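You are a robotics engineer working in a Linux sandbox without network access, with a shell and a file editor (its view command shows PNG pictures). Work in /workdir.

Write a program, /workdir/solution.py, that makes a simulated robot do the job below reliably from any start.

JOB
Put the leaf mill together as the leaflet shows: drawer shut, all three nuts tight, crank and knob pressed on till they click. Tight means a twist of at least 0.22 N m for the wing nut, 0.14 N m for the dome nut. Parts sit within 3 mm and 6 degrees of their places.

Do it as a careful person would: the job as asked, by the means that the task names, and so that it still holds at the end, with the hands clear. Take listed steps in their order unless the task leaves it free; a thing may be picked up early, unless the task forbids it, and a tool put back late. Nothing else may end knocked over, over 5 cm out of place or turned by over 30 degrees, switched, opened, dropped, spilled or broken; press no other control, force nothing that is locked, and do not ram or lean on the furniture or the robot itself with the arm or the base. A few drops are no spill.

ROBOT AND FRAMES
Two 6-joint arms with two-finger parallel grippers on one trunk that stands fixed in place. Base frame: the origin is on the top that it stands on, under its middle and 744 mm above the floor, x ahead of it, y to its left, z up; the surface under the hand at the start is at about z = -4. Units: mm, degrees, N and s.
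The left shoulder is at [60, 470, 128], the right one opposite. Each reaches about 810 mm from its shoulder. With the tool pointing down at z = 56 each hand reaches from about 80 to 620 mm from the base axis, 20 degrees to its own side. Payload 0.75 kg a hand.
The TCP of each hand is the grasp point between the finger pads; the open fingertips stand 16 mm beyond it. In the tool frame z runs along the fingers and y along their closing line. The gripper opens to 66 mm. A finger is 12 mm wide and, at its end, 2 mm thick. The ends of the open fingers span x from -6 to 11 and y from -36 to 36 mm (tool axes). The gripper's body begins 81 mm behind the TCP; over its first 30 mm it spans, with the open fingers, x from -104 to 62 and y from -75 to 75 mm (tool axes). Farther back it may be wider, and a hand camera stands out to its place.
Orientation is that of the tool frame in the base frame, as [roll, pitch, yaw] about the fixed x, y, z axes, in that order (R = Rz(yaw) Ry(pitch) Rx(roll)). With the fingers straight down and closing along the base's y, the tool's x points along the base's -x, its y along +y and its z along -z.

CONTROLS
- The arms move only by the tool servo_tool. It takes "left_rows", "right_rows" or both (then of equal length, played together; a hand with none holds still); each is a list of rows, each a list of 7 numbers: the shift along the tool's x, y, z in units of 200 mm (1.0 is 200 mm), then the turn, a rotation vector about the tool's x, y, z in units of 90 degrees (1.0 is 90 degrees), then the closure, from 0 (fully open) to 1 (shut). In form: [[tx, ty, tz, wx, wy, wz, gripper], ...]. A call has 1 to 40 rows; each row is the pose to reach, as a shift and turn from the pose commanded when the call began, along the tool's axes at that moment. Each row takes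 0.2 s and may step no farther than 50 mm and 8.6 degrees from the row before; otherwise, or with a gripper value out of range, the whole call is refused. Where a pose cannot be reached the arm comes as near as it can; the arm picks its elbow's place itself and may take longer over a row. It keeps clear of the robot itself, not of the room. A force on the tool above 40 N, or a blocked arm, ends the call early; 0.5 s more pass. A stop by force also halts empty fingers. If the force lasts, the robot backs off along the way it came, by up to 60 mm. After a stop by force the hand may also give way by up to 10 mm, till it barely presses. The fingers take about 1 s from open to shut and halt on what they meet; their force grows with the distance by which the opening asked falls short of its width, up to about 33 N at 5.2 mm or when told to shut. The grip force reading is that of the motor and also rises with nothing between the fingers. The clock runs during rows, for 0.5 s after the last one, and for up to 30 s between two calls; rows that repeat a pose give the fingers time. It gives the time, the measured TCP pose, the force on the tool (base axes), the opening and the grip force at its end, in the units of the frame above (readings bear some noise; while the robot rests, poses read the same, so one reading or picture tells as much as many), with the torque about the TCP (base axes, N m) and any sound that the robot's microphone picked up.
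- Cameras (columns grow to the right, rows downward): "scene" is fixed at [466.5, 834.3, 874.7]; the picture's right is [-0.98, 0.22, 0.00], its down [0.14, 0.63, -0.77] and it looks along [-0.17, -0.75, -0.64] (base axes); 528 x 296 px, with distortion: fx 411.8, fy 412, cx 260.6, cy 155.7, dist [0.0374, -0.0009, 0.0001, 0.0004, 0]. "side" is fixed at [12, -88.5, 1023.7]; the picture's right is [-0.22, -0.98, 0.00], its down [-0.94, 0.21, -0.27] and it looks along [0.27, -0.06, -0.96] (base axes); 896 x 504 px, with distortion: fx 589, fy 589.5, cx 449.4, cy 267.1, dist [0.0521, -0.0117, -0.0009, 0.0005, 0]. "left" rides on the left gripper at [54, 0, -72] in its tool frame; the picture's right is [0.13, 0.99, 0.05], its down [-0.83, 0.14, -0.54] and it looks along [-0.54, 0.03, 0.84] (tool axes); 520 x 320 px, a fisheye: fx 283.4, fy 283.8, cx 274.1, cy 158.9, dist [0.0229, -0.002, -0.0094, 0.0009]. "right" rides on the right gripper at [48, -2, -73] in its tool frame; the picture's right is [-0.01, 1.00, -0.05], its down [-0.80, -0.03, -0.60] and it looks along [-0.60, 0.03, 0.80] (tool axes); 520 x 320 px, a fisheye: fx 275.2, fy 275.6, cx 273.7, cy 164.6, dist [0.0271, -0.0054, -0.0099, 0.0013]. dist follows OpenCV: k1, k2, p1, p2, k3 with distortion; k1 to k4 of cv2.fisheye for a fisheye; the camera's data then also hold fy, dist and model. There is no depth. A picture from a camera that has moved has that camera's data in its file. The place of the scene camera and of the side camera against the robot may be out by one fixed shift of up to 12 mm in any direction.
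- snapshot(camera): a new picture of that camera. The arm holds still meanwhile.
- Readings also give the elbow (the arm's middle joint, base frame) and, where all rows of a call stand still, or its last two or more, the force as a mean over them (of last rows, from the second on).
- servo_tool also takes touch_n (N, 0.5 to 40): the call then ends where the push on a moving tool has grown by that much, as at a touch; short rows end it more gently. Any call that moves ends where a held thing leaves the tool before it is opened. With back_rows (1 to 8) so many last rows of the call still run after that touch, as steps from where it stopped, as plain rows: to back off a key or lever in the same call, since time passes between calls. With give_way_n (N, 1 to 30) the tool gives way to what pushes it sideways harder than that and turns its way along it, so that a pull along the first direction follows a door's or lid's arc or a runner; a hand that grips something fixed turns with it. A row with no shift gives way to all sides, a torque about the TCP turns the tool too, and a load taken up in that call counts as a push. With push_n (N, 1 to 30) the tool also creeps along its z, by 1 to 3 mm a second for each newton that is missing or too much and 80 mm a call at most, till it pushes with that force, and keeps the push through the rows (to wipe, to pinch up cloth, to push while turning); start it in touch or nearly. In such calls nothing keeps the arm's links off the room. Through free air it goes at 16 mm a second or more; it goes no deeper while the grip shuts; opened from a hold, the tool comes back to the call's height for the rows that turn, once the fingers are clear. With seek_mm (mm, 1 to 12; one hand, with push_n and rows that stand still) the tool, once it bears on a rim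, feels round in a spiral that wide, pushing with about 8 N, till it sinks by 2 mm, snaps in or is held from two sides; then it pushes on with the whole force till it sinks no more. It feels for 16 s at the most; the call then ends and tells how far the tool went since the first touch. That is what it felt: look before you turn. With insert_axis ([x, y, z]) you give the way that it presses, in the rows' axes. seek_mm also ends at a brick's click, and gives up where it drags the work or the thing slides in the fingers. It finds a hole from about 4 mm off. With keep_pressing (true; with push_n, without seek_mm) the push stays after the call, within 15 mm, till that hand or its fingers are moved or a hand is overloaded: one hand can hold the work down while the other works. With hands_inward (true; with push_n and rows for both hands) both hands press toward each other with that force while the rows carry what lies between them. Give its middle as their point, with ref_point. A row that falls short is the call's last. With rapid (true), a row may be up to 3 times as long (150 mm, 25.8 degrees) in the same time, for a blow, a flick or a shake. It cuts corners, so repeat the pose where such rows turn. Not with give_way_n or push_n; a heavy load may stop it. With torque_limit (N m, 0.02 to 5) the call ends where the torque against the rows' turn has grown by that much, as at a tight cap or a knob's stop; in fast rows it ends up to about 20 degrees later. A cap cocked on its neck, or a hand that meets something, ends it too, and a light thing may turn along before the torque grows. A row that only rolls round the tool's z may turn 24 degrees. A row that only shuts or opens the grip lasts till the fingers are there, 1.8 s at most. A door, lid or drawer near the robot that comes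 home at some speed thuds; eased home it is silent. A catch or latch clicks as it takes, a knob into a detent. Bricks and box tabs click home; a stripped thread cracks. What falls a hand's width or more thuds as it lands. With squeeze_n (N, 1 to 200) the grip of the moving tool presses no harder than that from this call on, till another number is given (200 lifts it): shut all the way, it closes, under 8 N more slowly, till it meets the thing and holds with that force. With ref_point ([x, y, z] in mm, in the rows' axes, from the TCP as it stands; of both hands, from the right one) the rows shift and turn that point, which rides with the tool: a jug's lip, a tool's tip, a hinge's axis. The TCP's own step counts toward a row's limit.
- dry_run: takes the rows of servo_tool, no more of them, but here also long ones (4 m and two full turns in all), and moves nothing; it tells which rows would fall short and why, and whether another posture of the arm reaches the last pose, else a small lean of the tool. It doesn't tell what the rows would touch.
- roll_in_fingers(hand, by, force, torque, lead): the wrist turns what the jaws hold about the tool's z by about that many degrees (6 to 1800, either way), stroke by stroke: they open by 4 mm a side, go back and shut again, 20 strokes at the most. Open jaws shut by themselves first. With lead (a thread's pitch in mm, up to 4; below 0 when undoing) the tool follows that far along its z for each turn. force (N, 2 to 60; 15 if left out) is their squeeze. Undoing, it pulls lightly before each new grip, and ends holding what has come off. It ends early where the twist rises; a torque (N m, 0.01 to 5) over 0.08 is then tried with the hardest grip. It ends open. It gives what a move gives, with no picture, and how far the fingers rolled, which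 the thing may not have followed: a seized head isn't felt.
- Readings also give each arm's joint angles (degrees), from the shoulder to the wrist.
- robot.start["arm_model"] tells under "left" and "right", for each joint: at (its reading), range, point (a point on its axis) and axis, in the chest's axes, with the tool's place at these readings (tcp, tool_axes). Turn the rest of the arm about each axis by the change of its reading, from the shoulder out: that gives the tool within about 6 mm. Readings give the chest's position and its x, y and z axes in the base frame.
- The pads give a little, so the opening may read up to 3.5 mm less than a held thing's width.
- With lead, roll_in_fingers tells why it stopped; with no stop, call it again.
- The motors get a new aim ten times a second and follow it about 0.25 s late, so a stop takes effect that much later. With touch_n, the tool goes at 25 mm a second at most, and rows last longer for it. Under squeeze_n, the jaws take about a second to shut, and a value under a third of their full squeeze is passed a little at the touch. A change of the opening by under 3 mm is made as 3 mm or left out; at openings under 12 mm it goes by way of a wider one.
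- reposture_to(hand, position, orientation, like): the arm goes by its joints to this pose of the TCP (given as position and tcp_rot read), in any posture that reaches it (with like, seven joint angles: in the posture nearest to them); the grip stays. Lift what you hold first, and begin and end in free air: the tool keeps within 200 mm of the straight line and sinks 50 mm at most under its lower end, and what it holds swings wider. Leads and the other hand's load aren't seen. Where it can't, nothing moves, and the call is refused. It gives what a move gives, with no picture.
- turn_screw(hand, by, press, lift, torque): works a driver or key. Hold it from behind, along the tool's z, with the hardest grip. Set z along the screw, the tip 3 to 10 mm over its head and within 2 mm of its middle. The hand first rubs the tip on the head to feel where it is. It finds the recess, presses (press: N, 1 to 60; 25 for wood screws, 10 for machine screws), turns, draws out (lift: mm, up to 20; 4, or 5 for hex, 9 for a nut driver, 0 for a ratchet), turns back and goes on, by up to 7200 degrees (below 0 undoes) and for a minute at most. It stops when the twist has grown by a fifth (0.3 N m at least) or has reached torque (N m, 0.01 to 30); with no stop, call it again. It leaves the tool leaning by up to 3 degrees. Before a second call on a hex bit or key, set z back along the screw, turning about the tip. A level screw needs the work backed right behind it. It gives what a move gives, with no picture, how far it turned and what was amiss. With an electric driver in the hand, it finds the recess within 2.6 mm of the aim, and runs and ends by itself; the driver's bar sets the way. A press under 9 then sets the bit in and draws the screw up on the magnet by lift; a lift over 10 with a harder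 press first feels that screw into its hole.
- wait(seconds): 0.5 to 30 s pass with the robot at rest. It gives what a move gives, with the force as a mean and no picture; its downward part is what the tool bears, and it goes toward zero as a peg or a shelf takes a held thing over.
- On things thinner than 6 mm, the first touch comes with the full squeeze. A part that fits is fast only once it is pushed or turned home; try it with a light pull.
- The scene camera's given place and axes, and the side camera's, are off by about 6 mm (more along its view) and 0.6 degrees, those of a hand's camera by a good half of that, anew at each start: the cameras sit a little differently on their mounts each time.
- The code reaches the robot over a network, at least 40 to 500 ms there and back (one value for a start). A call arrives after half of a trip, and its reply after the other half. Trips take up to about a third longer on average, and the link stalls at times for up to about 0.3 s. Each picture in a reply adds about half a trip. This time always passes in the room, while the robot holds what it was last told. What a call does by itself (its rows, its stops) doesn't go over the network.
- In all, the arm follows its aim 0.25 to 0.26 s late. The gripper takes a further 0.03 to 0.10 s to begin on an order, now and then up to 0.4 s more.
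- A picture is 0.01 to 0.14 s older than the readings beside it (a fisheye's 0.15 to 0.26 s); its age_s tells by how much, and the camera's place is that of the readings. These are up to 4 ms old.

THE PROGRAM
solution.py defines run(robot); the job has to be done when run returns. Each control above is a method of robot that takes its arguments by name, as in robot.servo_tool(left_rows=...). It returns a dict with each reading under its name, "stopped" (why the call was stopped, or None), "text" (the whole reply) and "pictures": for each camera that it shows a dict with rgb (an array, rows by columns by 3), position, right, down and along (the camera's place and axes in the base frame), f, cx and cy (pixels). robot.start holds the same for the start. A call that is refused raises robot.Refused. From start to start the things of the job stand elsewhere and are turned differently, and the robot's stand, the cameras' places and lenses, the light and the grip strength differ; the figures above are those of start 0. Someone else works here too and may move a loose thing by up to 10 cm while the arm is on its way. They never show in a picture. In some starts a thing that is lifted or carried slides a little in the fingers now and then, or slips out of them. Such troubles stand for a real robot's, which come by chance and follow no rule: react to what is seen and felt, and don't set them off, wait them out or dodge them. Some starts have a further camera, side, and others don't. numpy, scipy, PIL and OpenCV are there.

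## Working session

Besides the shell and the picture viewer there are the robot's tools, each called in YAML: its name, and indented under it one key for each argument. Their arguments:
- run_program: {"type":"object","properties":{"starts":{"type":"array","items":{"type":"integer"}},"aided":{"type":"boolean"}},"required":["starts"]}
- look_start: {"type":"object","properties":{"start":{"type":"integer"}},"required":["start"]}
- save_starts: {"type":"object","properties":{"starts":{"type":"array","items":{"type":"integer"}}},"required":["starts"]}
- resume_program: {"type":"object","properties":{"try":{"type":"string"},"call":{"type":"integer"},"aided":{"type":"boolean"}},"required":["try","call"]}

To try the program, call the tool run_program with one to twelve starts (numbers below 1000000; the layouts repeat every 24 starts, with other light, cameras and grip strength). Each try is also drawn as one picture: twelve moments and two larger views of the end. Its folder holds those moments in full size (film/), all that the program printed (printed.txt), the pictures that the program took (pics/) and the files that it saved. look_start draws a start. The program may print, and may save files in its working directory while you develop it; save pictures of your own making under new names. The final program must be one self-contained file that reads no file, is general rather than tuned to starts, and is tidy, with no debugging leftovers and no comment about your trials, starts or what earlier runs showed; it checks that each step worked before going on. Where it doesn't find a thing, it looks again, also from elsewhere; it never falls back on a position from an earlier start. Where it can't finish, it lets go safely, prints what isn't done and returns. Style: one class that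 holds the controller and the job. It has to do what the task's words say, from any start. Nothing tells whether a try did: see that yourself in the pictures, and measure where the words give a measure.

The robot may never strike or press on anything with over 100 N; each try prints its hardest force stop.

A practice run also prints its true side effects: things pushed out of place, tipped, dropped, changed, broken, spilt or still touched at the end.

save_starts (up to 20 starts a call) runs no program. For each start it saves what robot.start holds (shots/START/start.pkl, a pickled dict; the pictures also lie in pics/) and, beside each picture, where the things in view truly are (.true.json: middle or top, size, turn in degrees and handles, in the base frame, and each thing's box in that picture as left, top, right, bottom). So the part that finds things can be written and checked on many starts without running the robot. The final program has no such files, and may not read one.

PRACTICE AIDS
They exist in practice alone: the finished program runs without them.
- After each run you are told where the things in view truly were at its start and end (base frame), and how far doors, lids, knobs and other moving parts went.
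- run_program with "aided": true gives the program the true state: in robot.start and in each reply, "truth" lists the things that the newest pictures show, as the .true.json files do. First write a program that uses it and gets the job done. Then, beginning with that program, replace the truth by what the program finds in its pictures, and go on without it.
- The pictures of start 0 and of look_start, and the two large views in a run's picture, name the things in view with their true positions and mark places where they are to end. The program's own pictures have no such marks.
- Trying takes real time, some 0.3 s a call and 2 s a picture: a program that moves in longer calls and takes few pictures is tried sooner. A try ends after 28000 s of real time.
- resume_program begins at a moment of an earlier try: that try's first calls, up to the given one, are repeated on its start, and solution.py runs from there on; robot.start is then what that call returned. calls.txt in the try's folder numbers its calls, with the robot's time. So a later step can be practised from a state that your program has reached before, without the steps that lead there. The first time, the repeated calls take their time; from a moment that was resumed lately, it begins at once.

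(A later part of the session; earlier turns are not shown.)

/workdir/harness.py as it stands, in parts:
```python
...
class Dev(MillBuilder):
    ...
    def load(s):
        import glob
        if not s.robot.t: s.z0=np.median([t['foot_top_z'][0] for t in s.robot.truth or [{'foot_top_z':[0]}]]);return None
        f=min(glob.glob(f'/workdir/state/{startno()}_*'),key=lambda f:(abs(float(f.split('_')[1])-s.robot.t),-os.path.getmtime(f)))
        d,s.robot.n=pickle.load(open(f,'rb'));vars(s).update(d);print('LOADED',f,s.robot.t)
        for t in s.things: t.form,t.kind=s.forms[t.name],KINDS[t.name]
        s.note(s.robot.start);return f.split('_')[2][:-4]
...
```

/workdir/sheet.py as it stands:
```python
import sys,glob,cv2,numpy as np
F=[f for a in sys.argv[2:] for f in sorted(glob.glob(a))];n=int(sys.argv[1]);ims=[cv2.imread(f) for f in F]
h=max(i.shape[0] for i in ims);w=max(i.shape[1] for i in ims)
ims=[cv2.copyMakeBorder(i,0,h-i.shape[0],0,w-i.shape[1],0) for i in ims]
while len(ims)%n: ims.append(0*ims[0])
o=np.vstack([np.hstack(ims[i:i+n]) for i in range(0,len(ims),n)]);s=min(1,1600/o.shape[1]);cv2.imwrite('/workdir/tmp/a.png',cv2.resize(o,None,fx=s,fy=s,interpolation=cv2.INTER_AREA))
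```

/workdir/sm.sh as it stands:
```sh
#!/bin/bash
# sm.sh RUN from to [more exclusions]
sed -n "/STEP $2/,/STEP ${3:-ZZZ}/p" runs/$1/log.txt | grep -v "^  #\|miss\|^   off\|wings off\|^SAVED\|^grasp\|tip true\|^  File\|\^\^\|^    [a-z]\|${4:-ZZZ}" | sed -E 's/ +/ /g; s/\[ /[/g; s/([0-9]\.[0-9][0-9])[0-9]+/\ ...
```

```bash
cd /workdir; for s in 26 30 31 32 33 34 36; do echo == $s; ls runs/040_start$s | head -5 | tr '\n' ' '; tail -n 2 runs/040_start$s/log.txt | cut -c1-200; stat -c %y runs/040_start$s/log.txt; done; cat /sys/fs/cgroup/memory.events /sys/fs/cgroup/memory.peak 2>/dev/null
```

```text
== 26
log.txt pics printed.txt solution.py       miss [-0.4  0.7  0.6]
cal -10.172047470226227 0.26142728804730064
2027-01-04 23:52:24.244324034 +0000
== 30
log.txt pics printed.txt solution.py likely peg block 0.70[ 576. -324.] -0.12[ 603. -313.]
likely bearing bar 0.78[ 392. -283.] 0.34[ 393. -296.]
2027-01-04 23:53:13.304326103 +0000
== 31
log.txt pics printed.txt solution.py       miss [-0.5 -0.4  0.9]
cal -2.7996198785078312 0.2696262539417652
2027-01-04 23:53:08.400325896 +0000
== 32
log.txt pics printed.txt solution.py       miss [-1.    1.4   1.01]
cal -5.4889241612063735 0.33883148770727545
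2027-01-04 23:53:11.412326023 +0000
== 33
log.txt pics printed.txt solution.py       miss [-2.4  0.3  0.2]
cal -5.672002429480457 0.29612904049653377
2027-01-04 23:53:03.728325699 +0000
== 34
log.txt pics printed.txt solution.py likely peg block 0.43[ 463. -420.] 0.02[325. 376.]
likely bearing bar 0.67[ 375. -301.] 0.24[ 373. -314.]
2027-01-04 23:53:08.584325904 +0000
== 36
log.txt pics printed.txt solution.py       miss [-0.4 -0.   0.6]
cal -1.4378172056408265 0.2647684840311306
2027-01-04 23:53:09.288325934 +0000
```

```bash
cd /workdir; ./sm.sh 040_start27 dome ZZZ | cut -c1-260
```

```text
STEP dome nut cpu 150 wall 3425
measure crank 0.44 [-0.37 -0.55 184.52] 0.3 tilt 1.8 crank [351, -124, 189] -85 0 [184.65 216.11]
measure crank 0.39 [-0.22 3.81 183.29] 178.2 tilt 1.1 crank [345, -43, 189] 95 2 [182.62 217.12]
spindle 0.33 tip [0.06 3.99] moved [-0.08 2.08] spindle [348, -83, 125] -144 2 [61.89 207.99]
left sees 0.39 [1.93 0.48 -0.09] [-46.33 11.03 101.45 -84.77 38.23 103.14]
refit dome nut 0.75 [-0.02 -0.17 0. ]
width dome nut 25.9 25.4
 wide 0.44 0.49
grip dome nut 0.44 [0.17 -0.18 -0.03] [0.03 0.06 0. ]
 wide 0.41 0.59
SLID
grip dome nut 0.59 [1.31 -0.12 -1.04] [0.01 6.84 -0. ] S1 bearing bar [348, -83, 147] -84 0 [149.14 164.36] crank [345, -43, 189] 94 1 [182.62 217.12] dome nut [348, -81, 202] 152 1 [201.9 223.21] bearing bar [348, -83, 147] -84 0 [149.14 164.36] crank [345, -
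measure dome nut 0.51 [-0.33 3.76 197.27] -0 tilt 1.4 dome nut [347, -81, 196] -78 2 [196.83 217.12]
TROUBLE the dome nut isn't tight [('fit_dome_nut', 1825)]
measure crank 0.39 [-1.16 4.24 182.88] 173.6 tilt 1.7 crank [347, -43, 189] 90 2 [182.62 217.12]
measure crank 0.41 [-2.17 4.46 183.34] 179.5 tilt 1.2 crank [342, -43, 189] 96 2 [182.62 217.12]
spindle 0.34 tip [-4.22 -0.81] moved [-4.28 -4.8 ] spindle [347, -83, 125] -143 2 [61.89 207.99]
left sees 0.40 [1.92 0.08 0.34] [-47.01 10.18 102.42 -86.08 36.6 103.46]  twist 126 0.15  twist 121 0.2  twist 118 0.29 bearing bar [344, -83, 147] -85 0 [149.14 164.36] crank [342, -44, 189] 92 2 [182.62 217.12] dome nut [343, -82, 196] -76 2 [195.81 218.13]
measure dome nut 0.42 [-3.86 2.68 196.05] -0 tilt 0.6 dome nut [343, -82, 196] -76 2 [195.81 218.13] dome nut [343, -82, 196] -76 2 [195.81 218.13]
STEP knob cpu 156 wall 4278
measure crank 0.4 [-5.03 3.71 182.73] 175.6 tilt 3.0 crank [342, -44, 189] 92 2 [182.62 217.12]
measure crank 0.46 [-0.26 -0.32 184.3 ] -0.5 tilt 1.3 crank [350, -123, 190] -85 0 [184.65 216.11]
refit knob 0.83 [-0.34 0.02 0. ]
width knob 26.1 27.0
 wide 0.4 0.55
SLID
grip knob 0.55 [0.97 -0.28 -1.58] [-0.02 0.61 -0. ]
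 wide 0.48 0.49
grip knob 0.48 [-0.26 -0.06 -0.02] [-0.01 -0.08 -0. ] S1 S2 S1 S1 S2 S3 S4 S5 S6 S7 S8 S9 S10 S11 S12 S13 S14 S15 S16 S17 S18 S19 S20 S21 S22 S23
measure crank 0.36 [1.61 -1.23 184.52] -2.1 tilt 1.0 crank [352, -126, 189] -87 2 [181.61 217.12] crank [352, -126, 189] -87 2 [181.61 217.12]
squeezed 45.25 True
STEP end cpu 161 wall 5067
measure bearing bar 0.62 [1.57 -0.49 148.93] 1.7 tilt 0.0 bearing bar [349, -86, 147] -83 0 [149.14 164.36]
measure crank 0.44 [1.76 -3.32 184.77] -2.8 tilt 1.7 crank [352, -126, 189] -87 2 [181.61 217.12]
measure crank 0.39 [1.3 -2.58 184.54] -0.3 tilt 1.5 crank [353, -126, 189] -85 2 [181.61 217.12]
measure bearing bar 0.55 [0.04 -0.48 149.16] 1.8 tilt 0.0 bearing bar [348, -85, 147] -83 0 [149.14 164.36]
measure crank 0.37 [0.75 -1.99 184.47] 1.6 tilt 3.4 crank [353, -125, 189] -83 1 [182.62 217.12]
measure crank 0.38 [0.29 -1.62 183.59] -0.6 tilt 3.2 crank [353, -126, 189] -85 2 [182.62 217.12]
```

```bash
cd /workdir; ls runs/040_start27 | grep -v "^v[0-9]"; grep "^base\|^cal" runs/040_start27/log.txt; grep SAVED runs/040_start27/log.txt | tr '\n' ';'; sed -n '/STEP end/,$p' runs/040_start27/log.txt | grep -v miss | cut -c1-170
```

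```text
calls.txt
film
film.png
log.txt
pics
printed.txt
search006.pkl
solution.py
cal -8.733267600258392 0.3521482176393001
cal -8.49410226103845 0.3853608401934352
base 0.46419768388592114 [348.41 -87.96  -8.35] 4.961864543592371 0.985630715289545 0.9877787320526744
SAVED found call 132 331.6;SAVED drawer call 233 594.2;SAVED foot bearing call 282 696.8;SAVED spindle call 311 763.3;SAVED cone burr call 349 856.0;SAVED ring burr call 401 984.2;SAVED spacer call 460 1134.2;SAVED spacer2 call 522 1282.4;SAVED clamp plate call 558 1368.0;SAVED wing nut call 716 1788.4;SAVED wing nut2 call 852 2159.9;SAVED hopper call 929 2342.5;SAVED bearing bar call 961 2419.8;SAVED flanged bush call 1028 2564.1;SAVED nylon collar call 1094 2720.7;SAVED crank call 1142 2824.0;SAVED dome nut call 1335 3339.5;SAVED knob call 1483 3648.9;SAVED end call 1549 3807.7;STEP end cpu 161 wall 5067
  #1484 3654s r 20  [306.8, -111.0, 275.3] [170.6, -6.1, -152.7] F [-2.6, -2.5, -3.0] Tz 0.0 o 65.7 0.0 
  #1485 3657s r 11  [310.4, -98.4, 204.1] [178.6, 0.6, -158.4] F [2.7, 2.3, 0.9] Tz 0.03 o 65.7 0.0 
  #1487 3663s r 20  [355.6, -123.5, 206.9] [179.9, 1.4, -78.2] F [3.6, 3.7, 0.8] Tz 0.02 o 65.7 0.1 
  #1488 3665s r 3  [355.7, -123.3, 203.2] [179.9, 1.5, -78.2] F [3.1, 3.7, 1.3] Tz 0.0 o 65.7 0.1 
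measure bearing bar 0.62 [  1.57  -0.49 148.93] 1.7 tilt 0.0
TRUE bearing bar [349.0, -86.0, 147.0] -83.0 0 [139.0, 154.0] mill z [149.14 164.36]
  #1490 3670s r 18  [326.6, -169.7, 242.5] [179.5, 1.3, -118.3] F [2.9, 3.0, 0.9] Tz 0.0 o 65.7 0.0 
  #1492 3676s r 20  [391.0, -157.3, 241.6] [-178.9, 1.0, -37.9] F [3.3, 3.0, 1.0] Tz -0.01 o 65.7 0.0 
  #1493 3677s r 1  [391.0, -157.3, 241.6] [-178.9, 1.0, -37.9] F [4.1, 4.6, 1.3] Tz 0.03 o 65.7 0.1 
measure crank 0.44 [  1.76  -3.32 184.77] -2.8 tilt 1.7
TRUE crank [352.0, -126.0, 189.0] -87.0 2 [171.0, 206.0] mill z [181.61 217.12]
  #1495 3682s r 17  [350.7, -85.4, 246.7] [179.9, 1.1, -86.4] F [4.5, 4.1, 2.3] Tz 0.0 o 37.6 0.0 
  #1496 3686s r 11  [348.2, -83.1, 209.1] [179.8, 1.6, -86.1] F [3.9, 4.3, 1.2] Tz -0.02 o 37.6 0.1 
  #1497 3687s r 3  [350.3, -82.0, 206.9] [179.9, 1.5, -86.4] F [-3.2, -3.1, -1.7] Tz 0.03 o 37.6 0.1 
  #1498 3689s r 3  [349.9, -83.9, 207.3] [179.9, 1.1, -86.4] F [3.5, 3.6, 0.9] Tz 0.01 o 37.6 0.0 
  #1499 3690s r 3  [349.8, -84.2, 207.9] [180.0, 1.3, -86.2] F [2.1, 2.1, -0.1] Tz -0.02 o 37.6 0.1 
  #1500 3692s r 3  [349.0, -83.5, 208.0] [179.9, 1.4, -86.2] F [-2.0, -3.2, -2.6] Tz -0.02 o 37.6 0.0 
  #1501 3693s r 2  [348.7, -83.2, 208.0] [179.8, 1.4, -86.2] F [-2.2, -2.1, 0.4] Tz -0.01 o 26.0 32.7 
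  #1502 3695s r 3  [348.3, -82.2, 207.9] [-179.9, 1.3, -83.8] F [-1.5, -2.8, 0.5] Tz 0.0 o 26.0 33.0 
  #1503 3696s r 2  [346.4, -79.7, 207.6] [-179.8, 1.3, -83.4] F [-2.0, -3.7, -2.0] Tz 0.0 o 37.1 0.0 
  #1504 3699s r 8  [346.5, -80.1, 237.8] [-179.8, 1.3, -83.4] F [-2.1, -2.0, -1.5] Tz 0.01 o 37.1 0.1 
  #1505 3704s r 18  [310.6, -157.6, 242.3] [178.8, 1.0, -138.2] F [2.4, 2.6, 2.0] Tz 0.03 o 37.1 0.1 
  #1507 3709s r 20  [391.1, -156.9, 253.3] [-178.7, 0.6, -37.9] F [3.3, 3.4, 1.7] Tz -0.01 o 37.1 0.1 
  #1508 3711s r 4  [390.8, -157.0, 241.8] [-178.9, 0.6, -37.9] F [4.4, 3.9, 2.2] Tz 0.02 o 37.1 0.0 
measure crank 0.39 [  1.3   -2.58 184.54] -0.3 tilt 1.5
TRUE crank [353.0, -126.0, 189.0] -85.0 2 [171.0, 206.0] mill z [181.61 217.12]
  #1510 3717s r 20  [358.2, -96.4, 262.3] [178.8, 0.2, -154.5] F [-2.6, -3.9, -3.5] Tz 0.0 o 37.1 0.1 
  #1511 3720s r 9  [350.7, -86.1, 247.1] [178.5, -0.1, -173.7] F [3.8, 5.4, 2.7] Tz 0.06 o 37.1 0.1 
  #1512 3723s r 11  [351.4, -85.9, 208.1] [178.8, -0.1, -173.7] F [2.9, 3.8, 1.8] Tz 0.0 o 37.1 0.0 
  #1513 3724s r 3  [351.0, -86.3, 207.7] [178.8, -0.1, -173.7] F [2.9, 3.8, 2.0] Tz -0.04 o 37.1 0.0 
  #1514 3726s r 3  [353.0, -84.7, 207.0] [178.3, 0.4, -173.7] F [1.8, 2.2, 1.3] Tz 0.0 o 37.1 0.0 
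  #1515 3727s r 3  [352.0, -86.3, 207.3] [178.6, -0.2, -173.8] F [-1.7, -3.2, -1.9] Tz -0.02 o 37.1 0.0 
  #1516 3729s r 2  [352.0, -86.3, 207.4] [178.7, -0.1, -173.8] F [-2.0, -1.7, -0.2] Tz 0.0 o 25.4 33.4 
  #1517 3732s r 10  [353.7, -81.9, 207.3] [179.0, 0.0, -174.2] F [-2.0, -4.9, -0.2] Tz -0.01 o 25.2 33.1 
  #1518 3734s r 8  [351.6, -84.5, 207.4] [178.6, 0.3, -174.0] F [4.7, 4.9, 1.8] Tz -0.02 o 25.2 32.8 
  #1519 3736s r 3  [350.6, -85.0, 207.3] [178.6, 0.1, -173.6] F [3.5, 6.0, 2.3] Tz 0.0 o 25.2 33.1 
  #1520 3737s r 2  [350.2, -85.1, 207.2] [178.5, 0.0, -173.6] F [1.7, 4.0, 1.7] Tz -0.03 o 36.1 0.1 
  #1521 3740s r 10  [350.7, -85.9, 247.7] [178.6, 0.0, -173.5] F [-3.0, -3.5, -2.5] Tz 0.0 o 36.1 0.0 
  #1522 3744s r 12  [310.9, -99.1, 204.3] [178.8, 0.3, -158.1] F [3.1, 3.6, 0.7] Tz -0.01 o 36.1 0.1 
  #1524 3749s r 17  [328.1, -48.9, 203.6] [179.5, -1.2, 121.8] F [0.6, 0.2, 0.7] Tz 0.02 o 36.1 0.0 
measure bearing bar 0.55 [  0.04  -0.48 149.16] 1.8 tilt 0.0
TRUE bearing bar [348.0, -85.0, 147.0] -83.0 0 [139.0, 154.0] mill z [149.14 164.36]
  #1526 3755s r 20  [314.2, -159.0, 241.7] [178.8, 1.0, -138.3] F [2.4, 3.1, 1.6] Tz -0.02 o 36.1 0.2 
  #1527 3756s r 3  [314.2, -159.0, 241.7] [178.8, 1.0, -138.3] F [2.9, 3.5, 1.2] Tz 0.0 o 36.1 0.0 
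  #1529 3762s r 20  [326.1, -81.4, 242.3] [179.3, -1.0, 122.3] F [-2.2, -3.5, -1.8] Tz 0.04 o 36.1 0.1 
measure crank 0.37 [  0.75  -1.99 184.47] 1.6 tilt 3.4
TRUE crank [353.0, -125.0, 189.0] -83.0 1 [172.0, 206.0] mill z [182.62 217.12]
  #1531 3768s r 20  [344.9, -82.0, 247.3] [179.5, 1.3, -101.7] F [-0.2, 0.3, 0.8] Tz -0.02 o 36.1 0.1 
  #1532 3770s r 7  [347.5, -82.9, 246.4] [179.7, 1.2, -81.8] F [-2.2, -3.7, -3.1] Tz 0.0 o 36.1 0.1 
  #1533 3773s r 11  [349.7, -83.4, 208.2] [-179.7, 1.3, -81.9] F [3.3, 5.0, 2.0] Tz -0.02 o 36.1 0.1 
  #1534 3775s r 3  [349.0, -82.7, 207.0] [179.8, 1.2, -82.0] F [-2.2, -4.5, -1.6] Tz 0.0 o 36.1 0.2 
  #1535 3776s r 3  [349.6, -82.2, 207.1] [180.0, 1.4, -81.7] F [2.2, 3.6, 0.5] Tz 0.02 o 36.1 0.1 
  #1536 3778s r 3  [349.9, -81.8, 207.1] [-179.9, 1.5, -81.7] F [1.6, 2.0, 1.2] Tz -0.03 o 36.1 0.0 
  #1537 3779s r 3  [349.8, -81.8, 207.1] [-179.9, 1.5, -81.8] F [1.9, 1.8, -0.3] Tz 0.0 o 36.1 0.0 
  #1538 3781s r 2  [348.4, -82.1, 207.6] [-180.0, 1.2, -81.9] F [1.4, 1.0, 0.0] Tz 0.0 o 26.0 33.3 
  #1539 3782s r 3  [348.3, -80.7, 207.6] [-179.9, 1.4, -83.7] F [-2.1, -3.8, 0.9] Tz -0.03 o 26.0 33.0 
  #1540 3784s r 2  [347.5, -77.7, 206.2] [180.0, 1.5, -83.7] F [-2.8, -3.3, -1.9] Tz 0.0 o 37.1 0.1 
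  #1541 3786s r 8  [347.0, -78.8, 236.0] [-179.9, 1.5, -83.7] F [-2.9, -3.7, -2.5] Tz 0.0 o 37.1 0.1 
  #1542 3791s r 18  [310.5, -156.6, 243.4] [179.0, 1.1, -138.0] F [3.2, 2.6, 1.2] Tz 0.04 o 37.1 0.2 
  #1544 3796s r 20  [390.0, -156.1, 251.8] [-179.2, 1.0, -37.9] F [3.9, 3.8, 2.1] Tz 0.0 o 37.1 0.0 
  #1545 3798s r 4  [389.1, -156.8, 243.1] [-179.2, 1.0, -37.9] F [3.6, 3.8, 2.4] Tz -0.03 o 37.1 0.0 
measure crank 0.38 [  0.29  -1.62 183.59] -0.6 tilt 3.2
TRUE crank [353.0, -126.0, 189.0] -85.0 2 [172.0, 206.0] mill z [182.62 217.12]
  #1547 3804s r 20  [333.5, -438.3, 284.5] [179.9, 0.8, -148.9] F [2.8, 1.4, 2.3] Tz 0.02 o 37.1 0.1 
  #1548 3806s r 7  [301.1, -468.1, 271.5] [179.7, 1.0, -168.2] F [2.4, -0.5, 1.4] Tz 0.01 o 37.1 0.2 
  #1549 3808s r wait {'seconds': 0.5} [301.1, -468.1, 271.5] [179.7, 1.0, -168.2] F [2.2, -0.1, 1.8] Tz -0.03 o 37.1 0.1 
SAVED end call 1549 3807.7
```

```bash
cd /workdir; cat t_find.py | head -40; ls runs/040_start27/*.png | tail -5; cat > tmp/tr.py <<'E'
import sys;sys.path.insert(0,'/workdir')
from harness import *
import glob
f=sorted(glob.glob(sys.argv[1]+'/v*.pkl'))[int(sys.argv[2])]
v,T,tr=pickle.load(open(f,'rb'))
for t in tr: print(t['name'],t['centre'],t['yaw'],t['tilt'],t['foot_top_z'],t.get('size'))
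print(tr[0])
E
python tmp/tr.py runs/040_start27 -1
```

```text
from harness import *
import io,contextlib
F=build_forms()
for s in sys.argv[1:]:
    m=MillBuilder.__new__(MillBuilder);m.forms=F;m.scale=1;m.things=[]
    m.arms,m.table,m.views,T=pickle.load(open(f'data/survey{s}.pkl','rb'));[fat(v) for v in m.views]
    t0=time.process_time();o=io.StringIO()
    with contextlib.redirect_stdout(o): m.chart_things(m.views)
    L=['/'.join(x.split()[-1].replace('0.','') for x in l.split('[')[:2]) for l in o.getvalue().split('\n') if l.startswith('likely')];bad=[]
    for t in T:
        n=NM.get(t['name'],t['name'])
        if not m.named(n): continue
        d=min(length(apply(x.pose,{'drawer':[28,0,0],'crank':[0,-39,0]}.get(n,[0,0,0]))[:2]-t['centre'][:2]) for x in m.things if x.name==n)
        if d>14:bad.append((n,round(d)))
    p=m.mill.pose[:3,3]
    print(s,'%.0fs %.3f'%(time.process_time()-t0,m.scale),p.round(),'r%.0f'%length((p-shoulder('right'))[:2]),' '.join(L),bad or '',flush=True)
    pickle.dump([(t.name,t.pose,t.scale) for t in m.things],open(f'data/things{s}.pkl','wb'))
runs/040_start27/v172_seat.png
runs/040_start27/v173_seat.png
runs/040_start27/v174_seat.png
runs/040_start27/v175_seat.png
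runs/040_start27/v176_seat.png
powder drawer [329.0, -86.0, 25.0] -84.0 0 [3.0, 48.0] [89.0, 111.0, 45.0]
foot bearing [348.0, -84.0, 61.0] -54.0 0 [50.0, 73.0] [17.0, 17.0, 23.0]
spindle [349.0, -86.0, 125.0] 36.0 2 [53.0, 197.0] [8.0, 8.0, 143.0]
cone burr [348.0, -84.0, 86.0] 33.0 0 [73.0, 98.0] [34.0, 36.0, 25.0]
ring burr [348.0, -84.0, 77.0] -165.0 0 [63.0, 90.0] [54.0, 53.0, 27.0]
spacer [355.0, -157.0, 77.0] -164.0 0 [63.0, 90.0] [17.0, 17.0, 27.0]
spacer [341.0, -12.0, 77.0] -151.0 0 [63.0, 90.0] [17.0, 17.0, 27.0]
clamp plate [348.0, -84.0, 94.0] -85.0 0 [90.0, 98.0] [176.0, 56.0, 8.0]
copper hopper [347.0, -85.0, 119.0] -87.0 0 [91.0, 147.0] [87.0, 87.0, 55.0]
bearing bar [349.0, -86.0, 147.0] -82.0 0 [139.0, 154.0] [103.0, 23.0, 16.0]
flanged bush [349.0, -86.0, 155.0] -8.0 0 [148.0, 162.0] [23.0, 22.0, 15.0]
nylon collar [349.0, -86.0, 168.0] -47.0 0 [162.0, 174.0] [21.0, 20.0, 12.0]
wing nut [355.0, -157.0, 108.0] 58.0 0 [98.0, 119.0] [37.0, 16.0, 20.0]
wing nut [341.0, -12.0, 108.0] -123.0 0 [98.0, 119.0] [37.0, 16.0, 20.0]
crank [353.0, -126.0, 189.0] -85.0 2 [172.0, 206.0] [98.0, 20.0, 31.0]
dome nut [350.0, -88.0, 196.0] 107.0 2 [186.0, 206.0] [27.0, 26.0, 20.0]
{'name': 'powder drawer', 'centre': [329.0, -86.0, 25.0], 'size': [89.0, 111.0, 45.0], 'yaw': -84.0, 'tilt': 0, 'foot_top_z': [3.0, 48.0]}
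```

```bash
cd /workdir; ls runs/040_start27/film; python -c "
import cv2;im=cv2.imread('runs/040_start27/film.png');print(im.shape)"; cat runs/040_start27/printed.txt | head; tail -3 runs/040_start27/calls.txt; cat shots/0/pics/*side*.true.json | head -c 1500
```

```text
00_0s.png
01_86s.png
02_194s.png
03_391s.png
04_746s.png
05_1026s.png
06_1265s.png
07_1729s.png
08_2366s.png
09_2910s.png
10_3401s.png
11_3808s.png
(1000, 1280, 3)
1547 3804.0 s servo_tool
1548 3806.3 s servo_tool
1549 3807.7 s wait
{"time_s": 0.0, "things": [{"name": "powder drawer", "centre": [238.0, 19.0, 18.0], "size": [89.0, 111.0, 44.0], "yaw": -107.0, "tilt": 0, "foot_top_z": [-4.0, 40.0], "box": [330, 284, 387, 351]}, {"name": "foot bearing", "centre": [217.0, -342.0, 8.0], "size": [17.0, 17.0, 23.0], "yaw": -85.0, "tilt": 0, "foot_top_z": [-4.0, 19.0], "box": [558, 280, 570, 292]}, {"name": "spindle", "centre": [562.0, -411.0, 71.0], "size": [8.0, 8.0, 142.0], "yaw": -37.0, "tilt": 0, "foot_top_z": [0.0, 142.0], "box": [550, 66, 566, 105]}, {"name": "cone burr", "centre": [330.0, -315.0, 9.0], "size": [34.0, 36.0, 25.0], "yaw": -87.0, "tilt": 0, "foot_top_z": [-4.0, 21.0], "box": [523, 223, 543, 243]}, {"name": "ring burr", "centre": [299.0, -501.0, 10.0], "size": [54.0, 53.0, 27.0], "yaw": -97.0, "tilt": 0, "foot_top_z": [-4.0, 23.0], "box": [620, 208, 655, 241]}, {"name": "spacer", "centre": [309.0, 192.0, 10.0], "size": [17.0, 16.0, 27.0], "yaw": -84.0, "tilt": 0, "foot_top_z": [-4.0, 23.0], "box": [249, 296, 263, 309]}, {"name": "spacer", "centre": [304.0, 134.0, 10.0], "size": [17.0, 16.0, 27.0], "yaw": -126.0, "tilt": 0, "foot_top_z": [-4.0, 23.0], "box": [283, 291, 297, 303]}, {"name": "clamp plate", "centre": [472.0, -94.0, 12.0], "size": [175.0, 56.0, 8.0], "yaw": 67.0, "tilt": 0, "foot_top_z":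 [8.0, 16.0], "box": [348, 162, 448, 205]}, {"name": "copper hopper", "centre": [429.0, 93.0, 24.0], "size": [87.0, 87.0, 55.0], "yaw": -77.0, "tilt": 0, "foot_top_z": [-4.0, 51.0], "box": [287, 2
```

View /workdir/runs/040_start27/film.png

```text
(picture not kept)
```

```bash
cd /workdir; cat > tmp/hist.py <<'E'
import sys;sys.path.insert(0,'/workdir')
from harness import *
import glob
last=None
for f in sorted(glob.glob(sys.argv[1]+'/v*.pkl')):
    v,T,tr=pickle.load(open(f,'rb'));d={t['name']:t for t in tr}
    if 'copper hopper' not in d or d['copper hopper']['centre'][2]<80: continue
    o=' '.join(f"{n[:4]} {d[n]['centre'][0]:.0f},{d[n]['centre'][1]:.0f},t{d[n]['tilt']}" for n in('copper hopper','bearing bar','flanged bush','spindle','crank','dome nut') if n in d and d[n]['centre'][2]>80)
    if o!=last: print(f.split('/')[-1][1:-4],o)
    last=o
E
python tmp/hist.py runs/040_start27; python tmp/hist.py runs/038_start4
```

```text
087_held copp 345,-86,t0 spin 347,-85,t0
088_seat copp 347,-85,t10 spin 347,-88,t4
094_held copp 347,-85,t10 bear 348,-92,t3 spin 347,-88,t4
095_seat copp 348,-84,t0 bear 349,-85,t0 spin 347,-87,t2
101_held copp 348,-84,t0 bear 349,-85,t0 flan 348,-91,t6 spin 347,-87,t2
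102_seat copp 348,-84,t0 bear 348,-85,t0 flan 348,-86,t0 spin 348,-85,t1
111_seat copp 348,-84,t0 bear 348,-84,t0 flan 348,-84,t0 spin 348,-84,t1
117_held copp 348,-84,t0 bear 348,-84,t0 flan 348,-84,t0 spin 348,-84,t1 cran 353,-120,t4
118_seat copp 348,-84,t0 bear 348,-84,t0 flan 347,-85,t0 spin 348,-85,t0 cran 351,-124,t0
122_seat copp 348,-84,t0 bear 348,-83,t0 flan 348,-82,t0 spin 348,-83,t2 cran 345,-43,t2
130_held copp 348,-84,t0 bear 348,-83,t0 flan 348,-82,t0 spin 348,-83,t2 cran 345,-43,t2 dome 349,-80,t2
131_dome copp 348,-84,t0 bear 348,-83,t0 flan 348,-82,t0 spin 348,-83,t1 cran 345,-43,t1 dome 348,-81,t1
132_dome copp 348,-83,t0 bear 348,-83,t0 flan 348,-82,t0 spin 348,-83,t1 cran 345,-43,t2 dome 348,-81,t1
133_dome copp 348,-83,t0 bear 348,-82,t0 flan 348,-82,t0 spin 348,-82,t2 cran 346,-42,t2 dome 348,-80,t2
134_dome copp 348,-83,t0 bear 348,-82,t0 flan 348,-82,t0 spin 348,-82,t2 cran 345,-42,t2 dome 348,-80,t2
135_dome copp 348,-83,t0 bear 348,-82,t0 flan 348,-81,t0 spin 348,-82,t2 cran 345,-42,t2 dome 348,-79,t2
136_dome copp 348,-83,t0 bear 348,-82,t0 flan 348,-83,t0 spin 348,-83,t1 cran 346,-44,t1 dome 348,-82,t1
138_dome copp 348,-83,t0 bear 348,-83,t0 flan 348,-83,t0 spin 348,-83,t1 cran 345,-44,t1 dome 348,-82,t1
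139_dome copp 347,-83,t0 bear 347,-82,t0 flan 347,-82,t0 spin 347,-83,t2 cran 347,-43,t2 dome 347,-81,t2
144_seat copp 347,-83,t0 bear 346,-82,t0 flan 347,-82,t0 spin 347,-83,t2 cran 342,-43,t2 dome 346,-81,t2
150_dome copp 347,-83,t0 bear 344,-83,t0 flan 344,-83,t0 spin 345,-83,t2 cran 342,-44,t2 dome 343,-82,t2
155_seat copp 347,-83,t0 bear 346,-84,t0 flan 347,-84,t0 spin 347,-85,t0 cran 350,-123,t0 dome 347,-85,t0
160_seat copp 347,-85,t0 bear 349,-86,t0 flan 349,-86,t0 spin 349,-86,t2 cran 352,-126,t2 dome 350,-88,t2
169_seat copp 347,-85,t0 bear 349,-86,t0 flan 349,-86,t0 spin 349,-86,t2 cran 353,-126,t2 dome 350,-88,t2
171_seat copp 347,-85,t0 bear 348,-85,t0 flan 348,-86,t0 spin 348,-86,t1 cran 353,-125,t1 dome 349,-87,t1
175_seat copp 347,-85,t0 bear 349,-86,t0 flan 349,-86,t0 spin 349,-86,t2 cran 353,-126,t2 dome 350,-88,t2
077_held copp 327,-144,t2 spin 327,-145,t0
078_seat copp 327,-144,t0 spin 327,-145,t0
084_held copp 327,-144,t0 bear 325,-145,t0 spin 327,-145,t0
085_seat copp 327,-144,t0 bear 327,-144,t0 spin 327,-145,t0
093_held copp 327,-144,t0 bear 327,-144,t0 flan 327,-146,t0 spin 327,-145,t0
094_seat copp 327,-144,t0 bear 327,-144,t0 flan 327,-144,t0 spin 327,-144,t1
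101_seat copp 327,-144,t0 bear 327,-144,t0 flan 327,-144,t0 spin 327,-144,t0
107_held copp 327,-144,t0 bear 327,-144,t0 flan 327,-144,t0 spin 327,-144,t0 cran 328,-184,t1
108_seat copp 327,-144,t0 bear 327,-146,t0 flan 327,-145,t0 spin 327,-145,t1 cran 325,-186,t1
112_seat copp 327,-144,t0 bear 326,-145,t0 flan 327,-145,t0 spin 326,-145,t1 cran 288,-132,t1
120_held copp 327,-144,t0 bear 326,-145,t0 flan 327,-145,t0 spin 326,-145,t1 cran 288,-132,t1 dome 325,-145,t0
121_dome copp 327,-144,t0 bear 326,-145,t0 flan 326,-145,t0 spin 326,-145,t1 cran 288,-131,t1 dome 325,-145,t1
122_dome copp 327,-144,t0 bear 326,-146,t0 flan 327,-145,t0 spin 326,-145,t0 cran 288,-132,t0 dome 326,-145,t0
123_dome copp 327,-144,t0 bear 326,-145,t0 flan 326,-145,t0 spin 326,-145,t1 cran 288,-131,t1 dome 326,-144,t1
124_dome copp 327,-144,t0 bear 326,-145,t0 flan 326,-145,t0 spin 326,-145,t1 cran 288,-131,t1 dome 325,-144,t1
125_dome copp 327,-144,t0 bear 326,-146,t0 flan 326,-145,t0 spin 326,-145,t0 cran 288,-132,t0 dome 326,-146,t0
126_dome copp 327,-144,t0 bear 326,-145,t0 flan 327,-145,t0 spin 326,-145,t0 cran 288,-131,t0 dome 326,-145,t0
127_dome copp 327,-144,t0 bear 326,-146,t0 flan 326,-145,t0 spin 326,-145,t1 cran 288,-131,t1 dome 325,-145,t1
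128_dome copp 327,-144,t0 bear 326,-145,t0 flan 326,-145,t0 spin 326,-145,t1 cran 288,-131,t1 dome 325,-144,t1
129_dome copp 327,-144,t0 bear 326,-145,t0 flan 326,-145,t0 spin 326,-145,t0 cran 288,-131,t1 dome 326,-145,t0
130_dome copp 327,-144,t0 bear 326,-145,t0 flan 327,-145,t0 spin 326,-145,t0 cran 288,-131,t0 dome 326,-145,t0
131_dome copp 327,-144,t0 bear 324,-144,t0 flan 324,-144,t0 spin 325,-144,t2 cran 284,-131,t2 dome 322,-144,t2
132_dome copp 327,-144,t0 bear 323,-144,t0 flan 324,-144,t0 spin 325,-144,t2 cran 285,-128,t2 dome 322,-143,t2
137_seat copp 327,-144,t0 bear 323,-144,t0 flan 323,-143,t0 spin 324,-144,t2 cran 284,-130,t2 dome 322,-143,t2
139_seat copp 327,-144,t0 bear 323,-144,t0 flan 323,-143,t0 spin 324,-144,t3 cran 283,-129,t3 dome 321,-143,t3
145_dome copp 327,-144,t0 bear 323,-143,t0 flan 323,-142,t0 spin 324,-143,t3 cran 284,-127,t3 dome 321,-141,t3
150_seat copp 328,-145,t0 bear 327,-147,t0 flan 327,-147,t0 spin 327,-146,t1 cran 325,-188,t1 dome 327,-148,t1
152_seat copp 328,-145,t0 bear 328,-147,t0 flan 328,-147,t0 spin 328,-146,t1 cran 326,-188,t1 dome 328,-148,t1
154_seat copp 328,-145,t0 bear 328,-147,t0 flan 328,-147,t0 spin 327,-146,t2 cran 327,-188,t2 dome 328,-148,t2
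156_seat copp 328,-145,t0 bear 327,-146,t0 flan 328,-145,t0 spin 327,-145,t1 cran 326,-186,t1 dome 328,-146,t1
163_seat copp 328,-145,t0 bear 326,-147,t0 flan 326,-147,t0 spin 326,-146,t2 cran 322,-188,t2 dome 325,-148,t2
165_seat copp 328,-145,t0 bear 325,-147,t0 flan 326,-147,t0 spin 326,-146,t2 cran 323,-188,t2 dome 325,-148,t2
169_seat copp 328,-145,t0 bear 327,-147,t0 flan 327,-147,t0 spin 327,-146,t2 cran 326,-188,t2 dome 327,-148,t2
171_seat copp 327,-145,t0 bear 327,-147,t0 flan 327,-147,t0 spin 327,-146,t2 cran 324,-188,t2 dome 327,-148,t2
```

```bash
cd /workdir; grep -A3 "^   wide" runs/040_start27/log.txt | grep -v "^  #\|^--\|miss\|^grasp\|^refit" | sed -E 's/ +/ /g' | awk '/wide/{printf "\n%s",$0;next}{printf " %s",$0}' | cut -c1-150; echo; ./sm.sh 040_start27 hopper "bearing"
```

```text
 wide 0.43 0.45 grip foot bearing 0.43 [-0.22 -0.15 -0.02] [ 0.14 0.05 -0. ]  tip true tilt 0 est 0.2 dz -0.4
 wide 0.45 0.46 grip drawer 0.45 [ 1.04 -0.58 -1.22] [ 1.14 0.41 -0.06]  tip true tilt 1 est 1.3 dz -0.8
 wide 0.5 0.5 grip drawer 0.5 [-0.02 0.08 -0.14] [-0.01 -0.05 0.11]  tip true tilt 1 est 0.3 dz -3.1
 wide 0.34 0.38 grip foot bearing 0.34 [ 0.13 -0.14 -0. ] [ 0.17 -0.01 -0. ]  tip true tilt 1 est 0.1 dz -0.5
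 wide 0.38 0.46 SLID grip foot bearing 0.46 [ 0.72 0.05 -2.26] [ 0.15 -1.64 0. ]  tip true tilt 1 est 1.8 dz -1.7
 wide 0.38 0.4 grip spindle 0.38 [-0.21 -0.46 0.03] [-0.06 -0.21 -0. ]
 wide 0.5 0.48 grip spindle 0.5 [-0.04 0.16 0.01] [-0.15 -0.09 -0. ]
 wide 0.28 0.31 grip cone burr 0.28 [-0.11 -0.01 -0.01] [-0.13 -0.04 0. ]  tip true tilt 0 est 0.1 dz -0.1
 wide 0.3 0.35 grip cone burr 0.3 [-0.09 0.08 -0.01] [-0.06 -0.21 0. ]  tip true tilt 0 est 0.1 dz 0.6
 wide 0.43 0.61 SLID grip ring burr 0.61 [ 0.6 -0.29 -1.81] [0.02 0.98 0. ]  tip true tilt 0 est 1.1 dz -1.8
 wide 0.59 0.59 grip ring burr 0.59 [-0.06 0.01 0. ] [ 0.08 -0.09 -0. ]  tip true tilt 1 est 0.3 dz -1.9
 wide 0.53 0.68 SLID grip spacer 0.68 [ 0.91 -0.4 -2.08] [ 0.04 -1.29 0. ]  tip true tilt 0 est 1.1 dz -2.6
 wide 0.49 0.58 SLID grip spacer 0.58 [ 0.73 -0.27 -1.61] [ 0.13 -0.91 -0. ]  tip true tilt 0 est 1.1 dz -1.9
 wide 0.54 0.54 grip spacer 0.54 [ 0.02 -0.01 -0.02] [0.13 0.02 0. ]  tip true tilt 1 est 0.1 dz -1.9
 wide 0.51 0.62 SLID grip spacer 0.62 [ 0.61 -0.41 -1.97] [ 0.04 -1.15 0. ]  tip true tilt 0 est 1.0 dz -2.1
 wide 0.48 0.53 grip spacer 0.48 [ 0.28 -0.33 -0.04] [0.03 0.28 0. ]  tip true tilt 0 est 0.4 dz -0.6
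 wide 0.47 0.56 SLID grip spacer 0.56 [ 0.8 -0.01 -2.24] [ 0.02 -1.42 0. ]  tip true tilt 0 est 1.4 dz -2.5
 wide 0.63 0.73 SLID grip clamp plate 0.73 [-0.29 -0.26 1.53] [-0.1 0.03 -0.04]  tip true tilt 0 est 0.4 dz -0.7
 wide 0.66 0.66 grip clamp plate 0.66 [ 0.08 -0.07 -0.04] [ 0.15 -0.05 0.02]  tip true tilt 0 est 0.4 dz 0.1
 wide 0.42 0.45 grip wing nut 0.42 [-0.31 -0.51 -0.04] [-0.02 -0.17 0.17]  tip true tilt 0 est 0.2 dz -0.2
 wide 0.45 0.47 grip wing nut 0.45 [-0.01 -0.35 -0.02] [0.04 0.01 0.17]  tip true tilt 0 est 0.1 dz -0.5
 wide 0.41 0.42 grip wing nut 0.41 [ 0.11 -0.08 -0.03] [ 0.04 -0.2 0.27]  tip true tilt 0 est 0.3 dz -0.2
 wide 0.38 0.42 grip wing nut 0.38 [-0.44 -0.29 -0.04] [-0.04 -0.23 -0.03]  tip true tilt 0 est 0.2 dz -0.4
 wide 0.38 0.41 grip wing nut 0.38 [ 0.25 0.01 -0.04] [ 0. -0.16 -0.22]  tip true tilt 0 est 0.1 dz -0.2
 wide 0.38 0.36 grip hopper 0.38 [ 0.13 -4.5 -1.33] [ 4.53 -0.3 -0.89]  tip true tilt 2 est 4.3 dz -2.0
 wide 0.5 0.49 grip hopper 0.5 [ 1.34 -3.21 -0.14] [1.63 0.93 2.18]  tip true tilt 2 est 1.9 dz -2.3
 wide 0.47 0.49 grip hopper 0.47 [-0.38 -0.55 0.62] [ 0.24 -0.4 -0.25]  tip true tilt 0 est 0.8 dz 0.2
 wide 0.52 0.57 grip bearing bar 0.52 [-0.41 -0.35 -0.17] [0.01 0.14 0.34]  tip true tilt 0 est 0.4 dz -0.4
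 wide 0.54 0.61 SLID grip bearing bar 0.61 [ 1.17 0.06 -1.31] [ 0.02 0.72 -0.09]  tip true tilt 3 est 2.3 dz -2.7
 wide 0.51 0.65 SLID grip flanged bush 0.65 [ 1.47 -0.32 -1.78] [-0.01 3.51 -0. ]  tip true tilt 0 est 3.6 dz -1.7
 wide 0.55 0.59 grip flanged bush 0.55 [ 0.06 -0.04 -0.04] [ 0. -0.28 -0. ]  tip true tilt 6 est 2.2 dz -3.0
 wide 0.34 0.47 SLID grip nylon collar 0.47 [ 0.45 -0.37 -0.88] [-0.02 3. 0. ]  tip true tilt 0 est 3.0 dz -0.4
 wide 0.3 0.41 SLID grip nylon collar 0.41 [ 0.61 -0.29 -2.08] [-0.01 -2.73 0. ]  tip true tilt 0 est 2.6 dz -1.9
 wide 0.35 0.41 grip nylon collar 0.35 [0.1 0.03 0. ] [-0.02 -0.01 -0. ]  tip true tilt 2 est 0.7 dz -2.9
 wide 0.45 0.56 SLID grip crank 0.56 [-0.3 -0.16 0. ] [-0.03 -3.59 -1.11]  tip true tilt 0 est 3.6 dz 4.9
 wide 0.58 0.59 grip crank 0.58 [ 0.15 -0.27 -0.03] [-0.03 0.16 0.42]  tip true tilt 4 est 1.0 dz -0.9
 wide 0.44 0.49 grip dome nut 0.44 [ 0.17 -0.18 -0.03] [0.03 0.06 0. ]  tip true tilt 0 est 0.3 dz 0.2
 wide 0.41 0.59 SLID grip dome nut 0.59 [ 1.31 -0.12 -1.04] [ 0.01 6.84 -0. ]  tip true tilt 2 est 8.4 dz -0.1
 wide 0.4 0.55 SLID grip knob 0.55 [ 0.97 -0.28 -1.58] [-0.02 0.61 -0. ]
 wide 0.48 0.49 grip knob 0.48 [-0.26 -0.06 -0.02] [-0.01 -0.08 -0. ]


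STEP hopper cpu 138 wall 2565
spindle 0.51 tip [-1.11 -0.32] moved [-0.46 -0.34] spindle [347, -85, 125] 37 0 [62.9 207.99]
refit hopper 0.8 [-0. 0.79 0. ]
width hopper 5.5 5.7
 wide 0.38 0.36
grip hopper 0.38 [0.13 -4.5 -1.33] [4.53 -0.3 -0.89]
refit hopper 0.8 [-2.61 -1.34 0. ]
width hopper 4.4 5.7
 wide 0.5 0.49
grip hopper 0.5 [1.34 -3.21 -0.14] [1.63 0.93 2.18]
 wide 0.47 0.49
grip hopper 0.47 [-0.38 -0.55 0.62] [0.24 -0.4 -0.25] S1 S2 S3 S4 S5 S6 S7  pressed 5 [-3.5 4.4 -0.9]
measure hopper 0.34 [-2.12 4.4 100.92] 61.4 tilt 1.5 copper hopper [347, -85, 123] -91 10 [96.38 169.43] copper hopper [347, -85, 123] -91 10 [96.38 169.43]
STEP bearing bar cpu 141 wall 2793
```

```bash
cd /workdir; python sheet.py 4 runs/040_start27/v{086,087,088,089,129,130,157,158,159,160,162,164}_*.png
```

```text
(no output)
```

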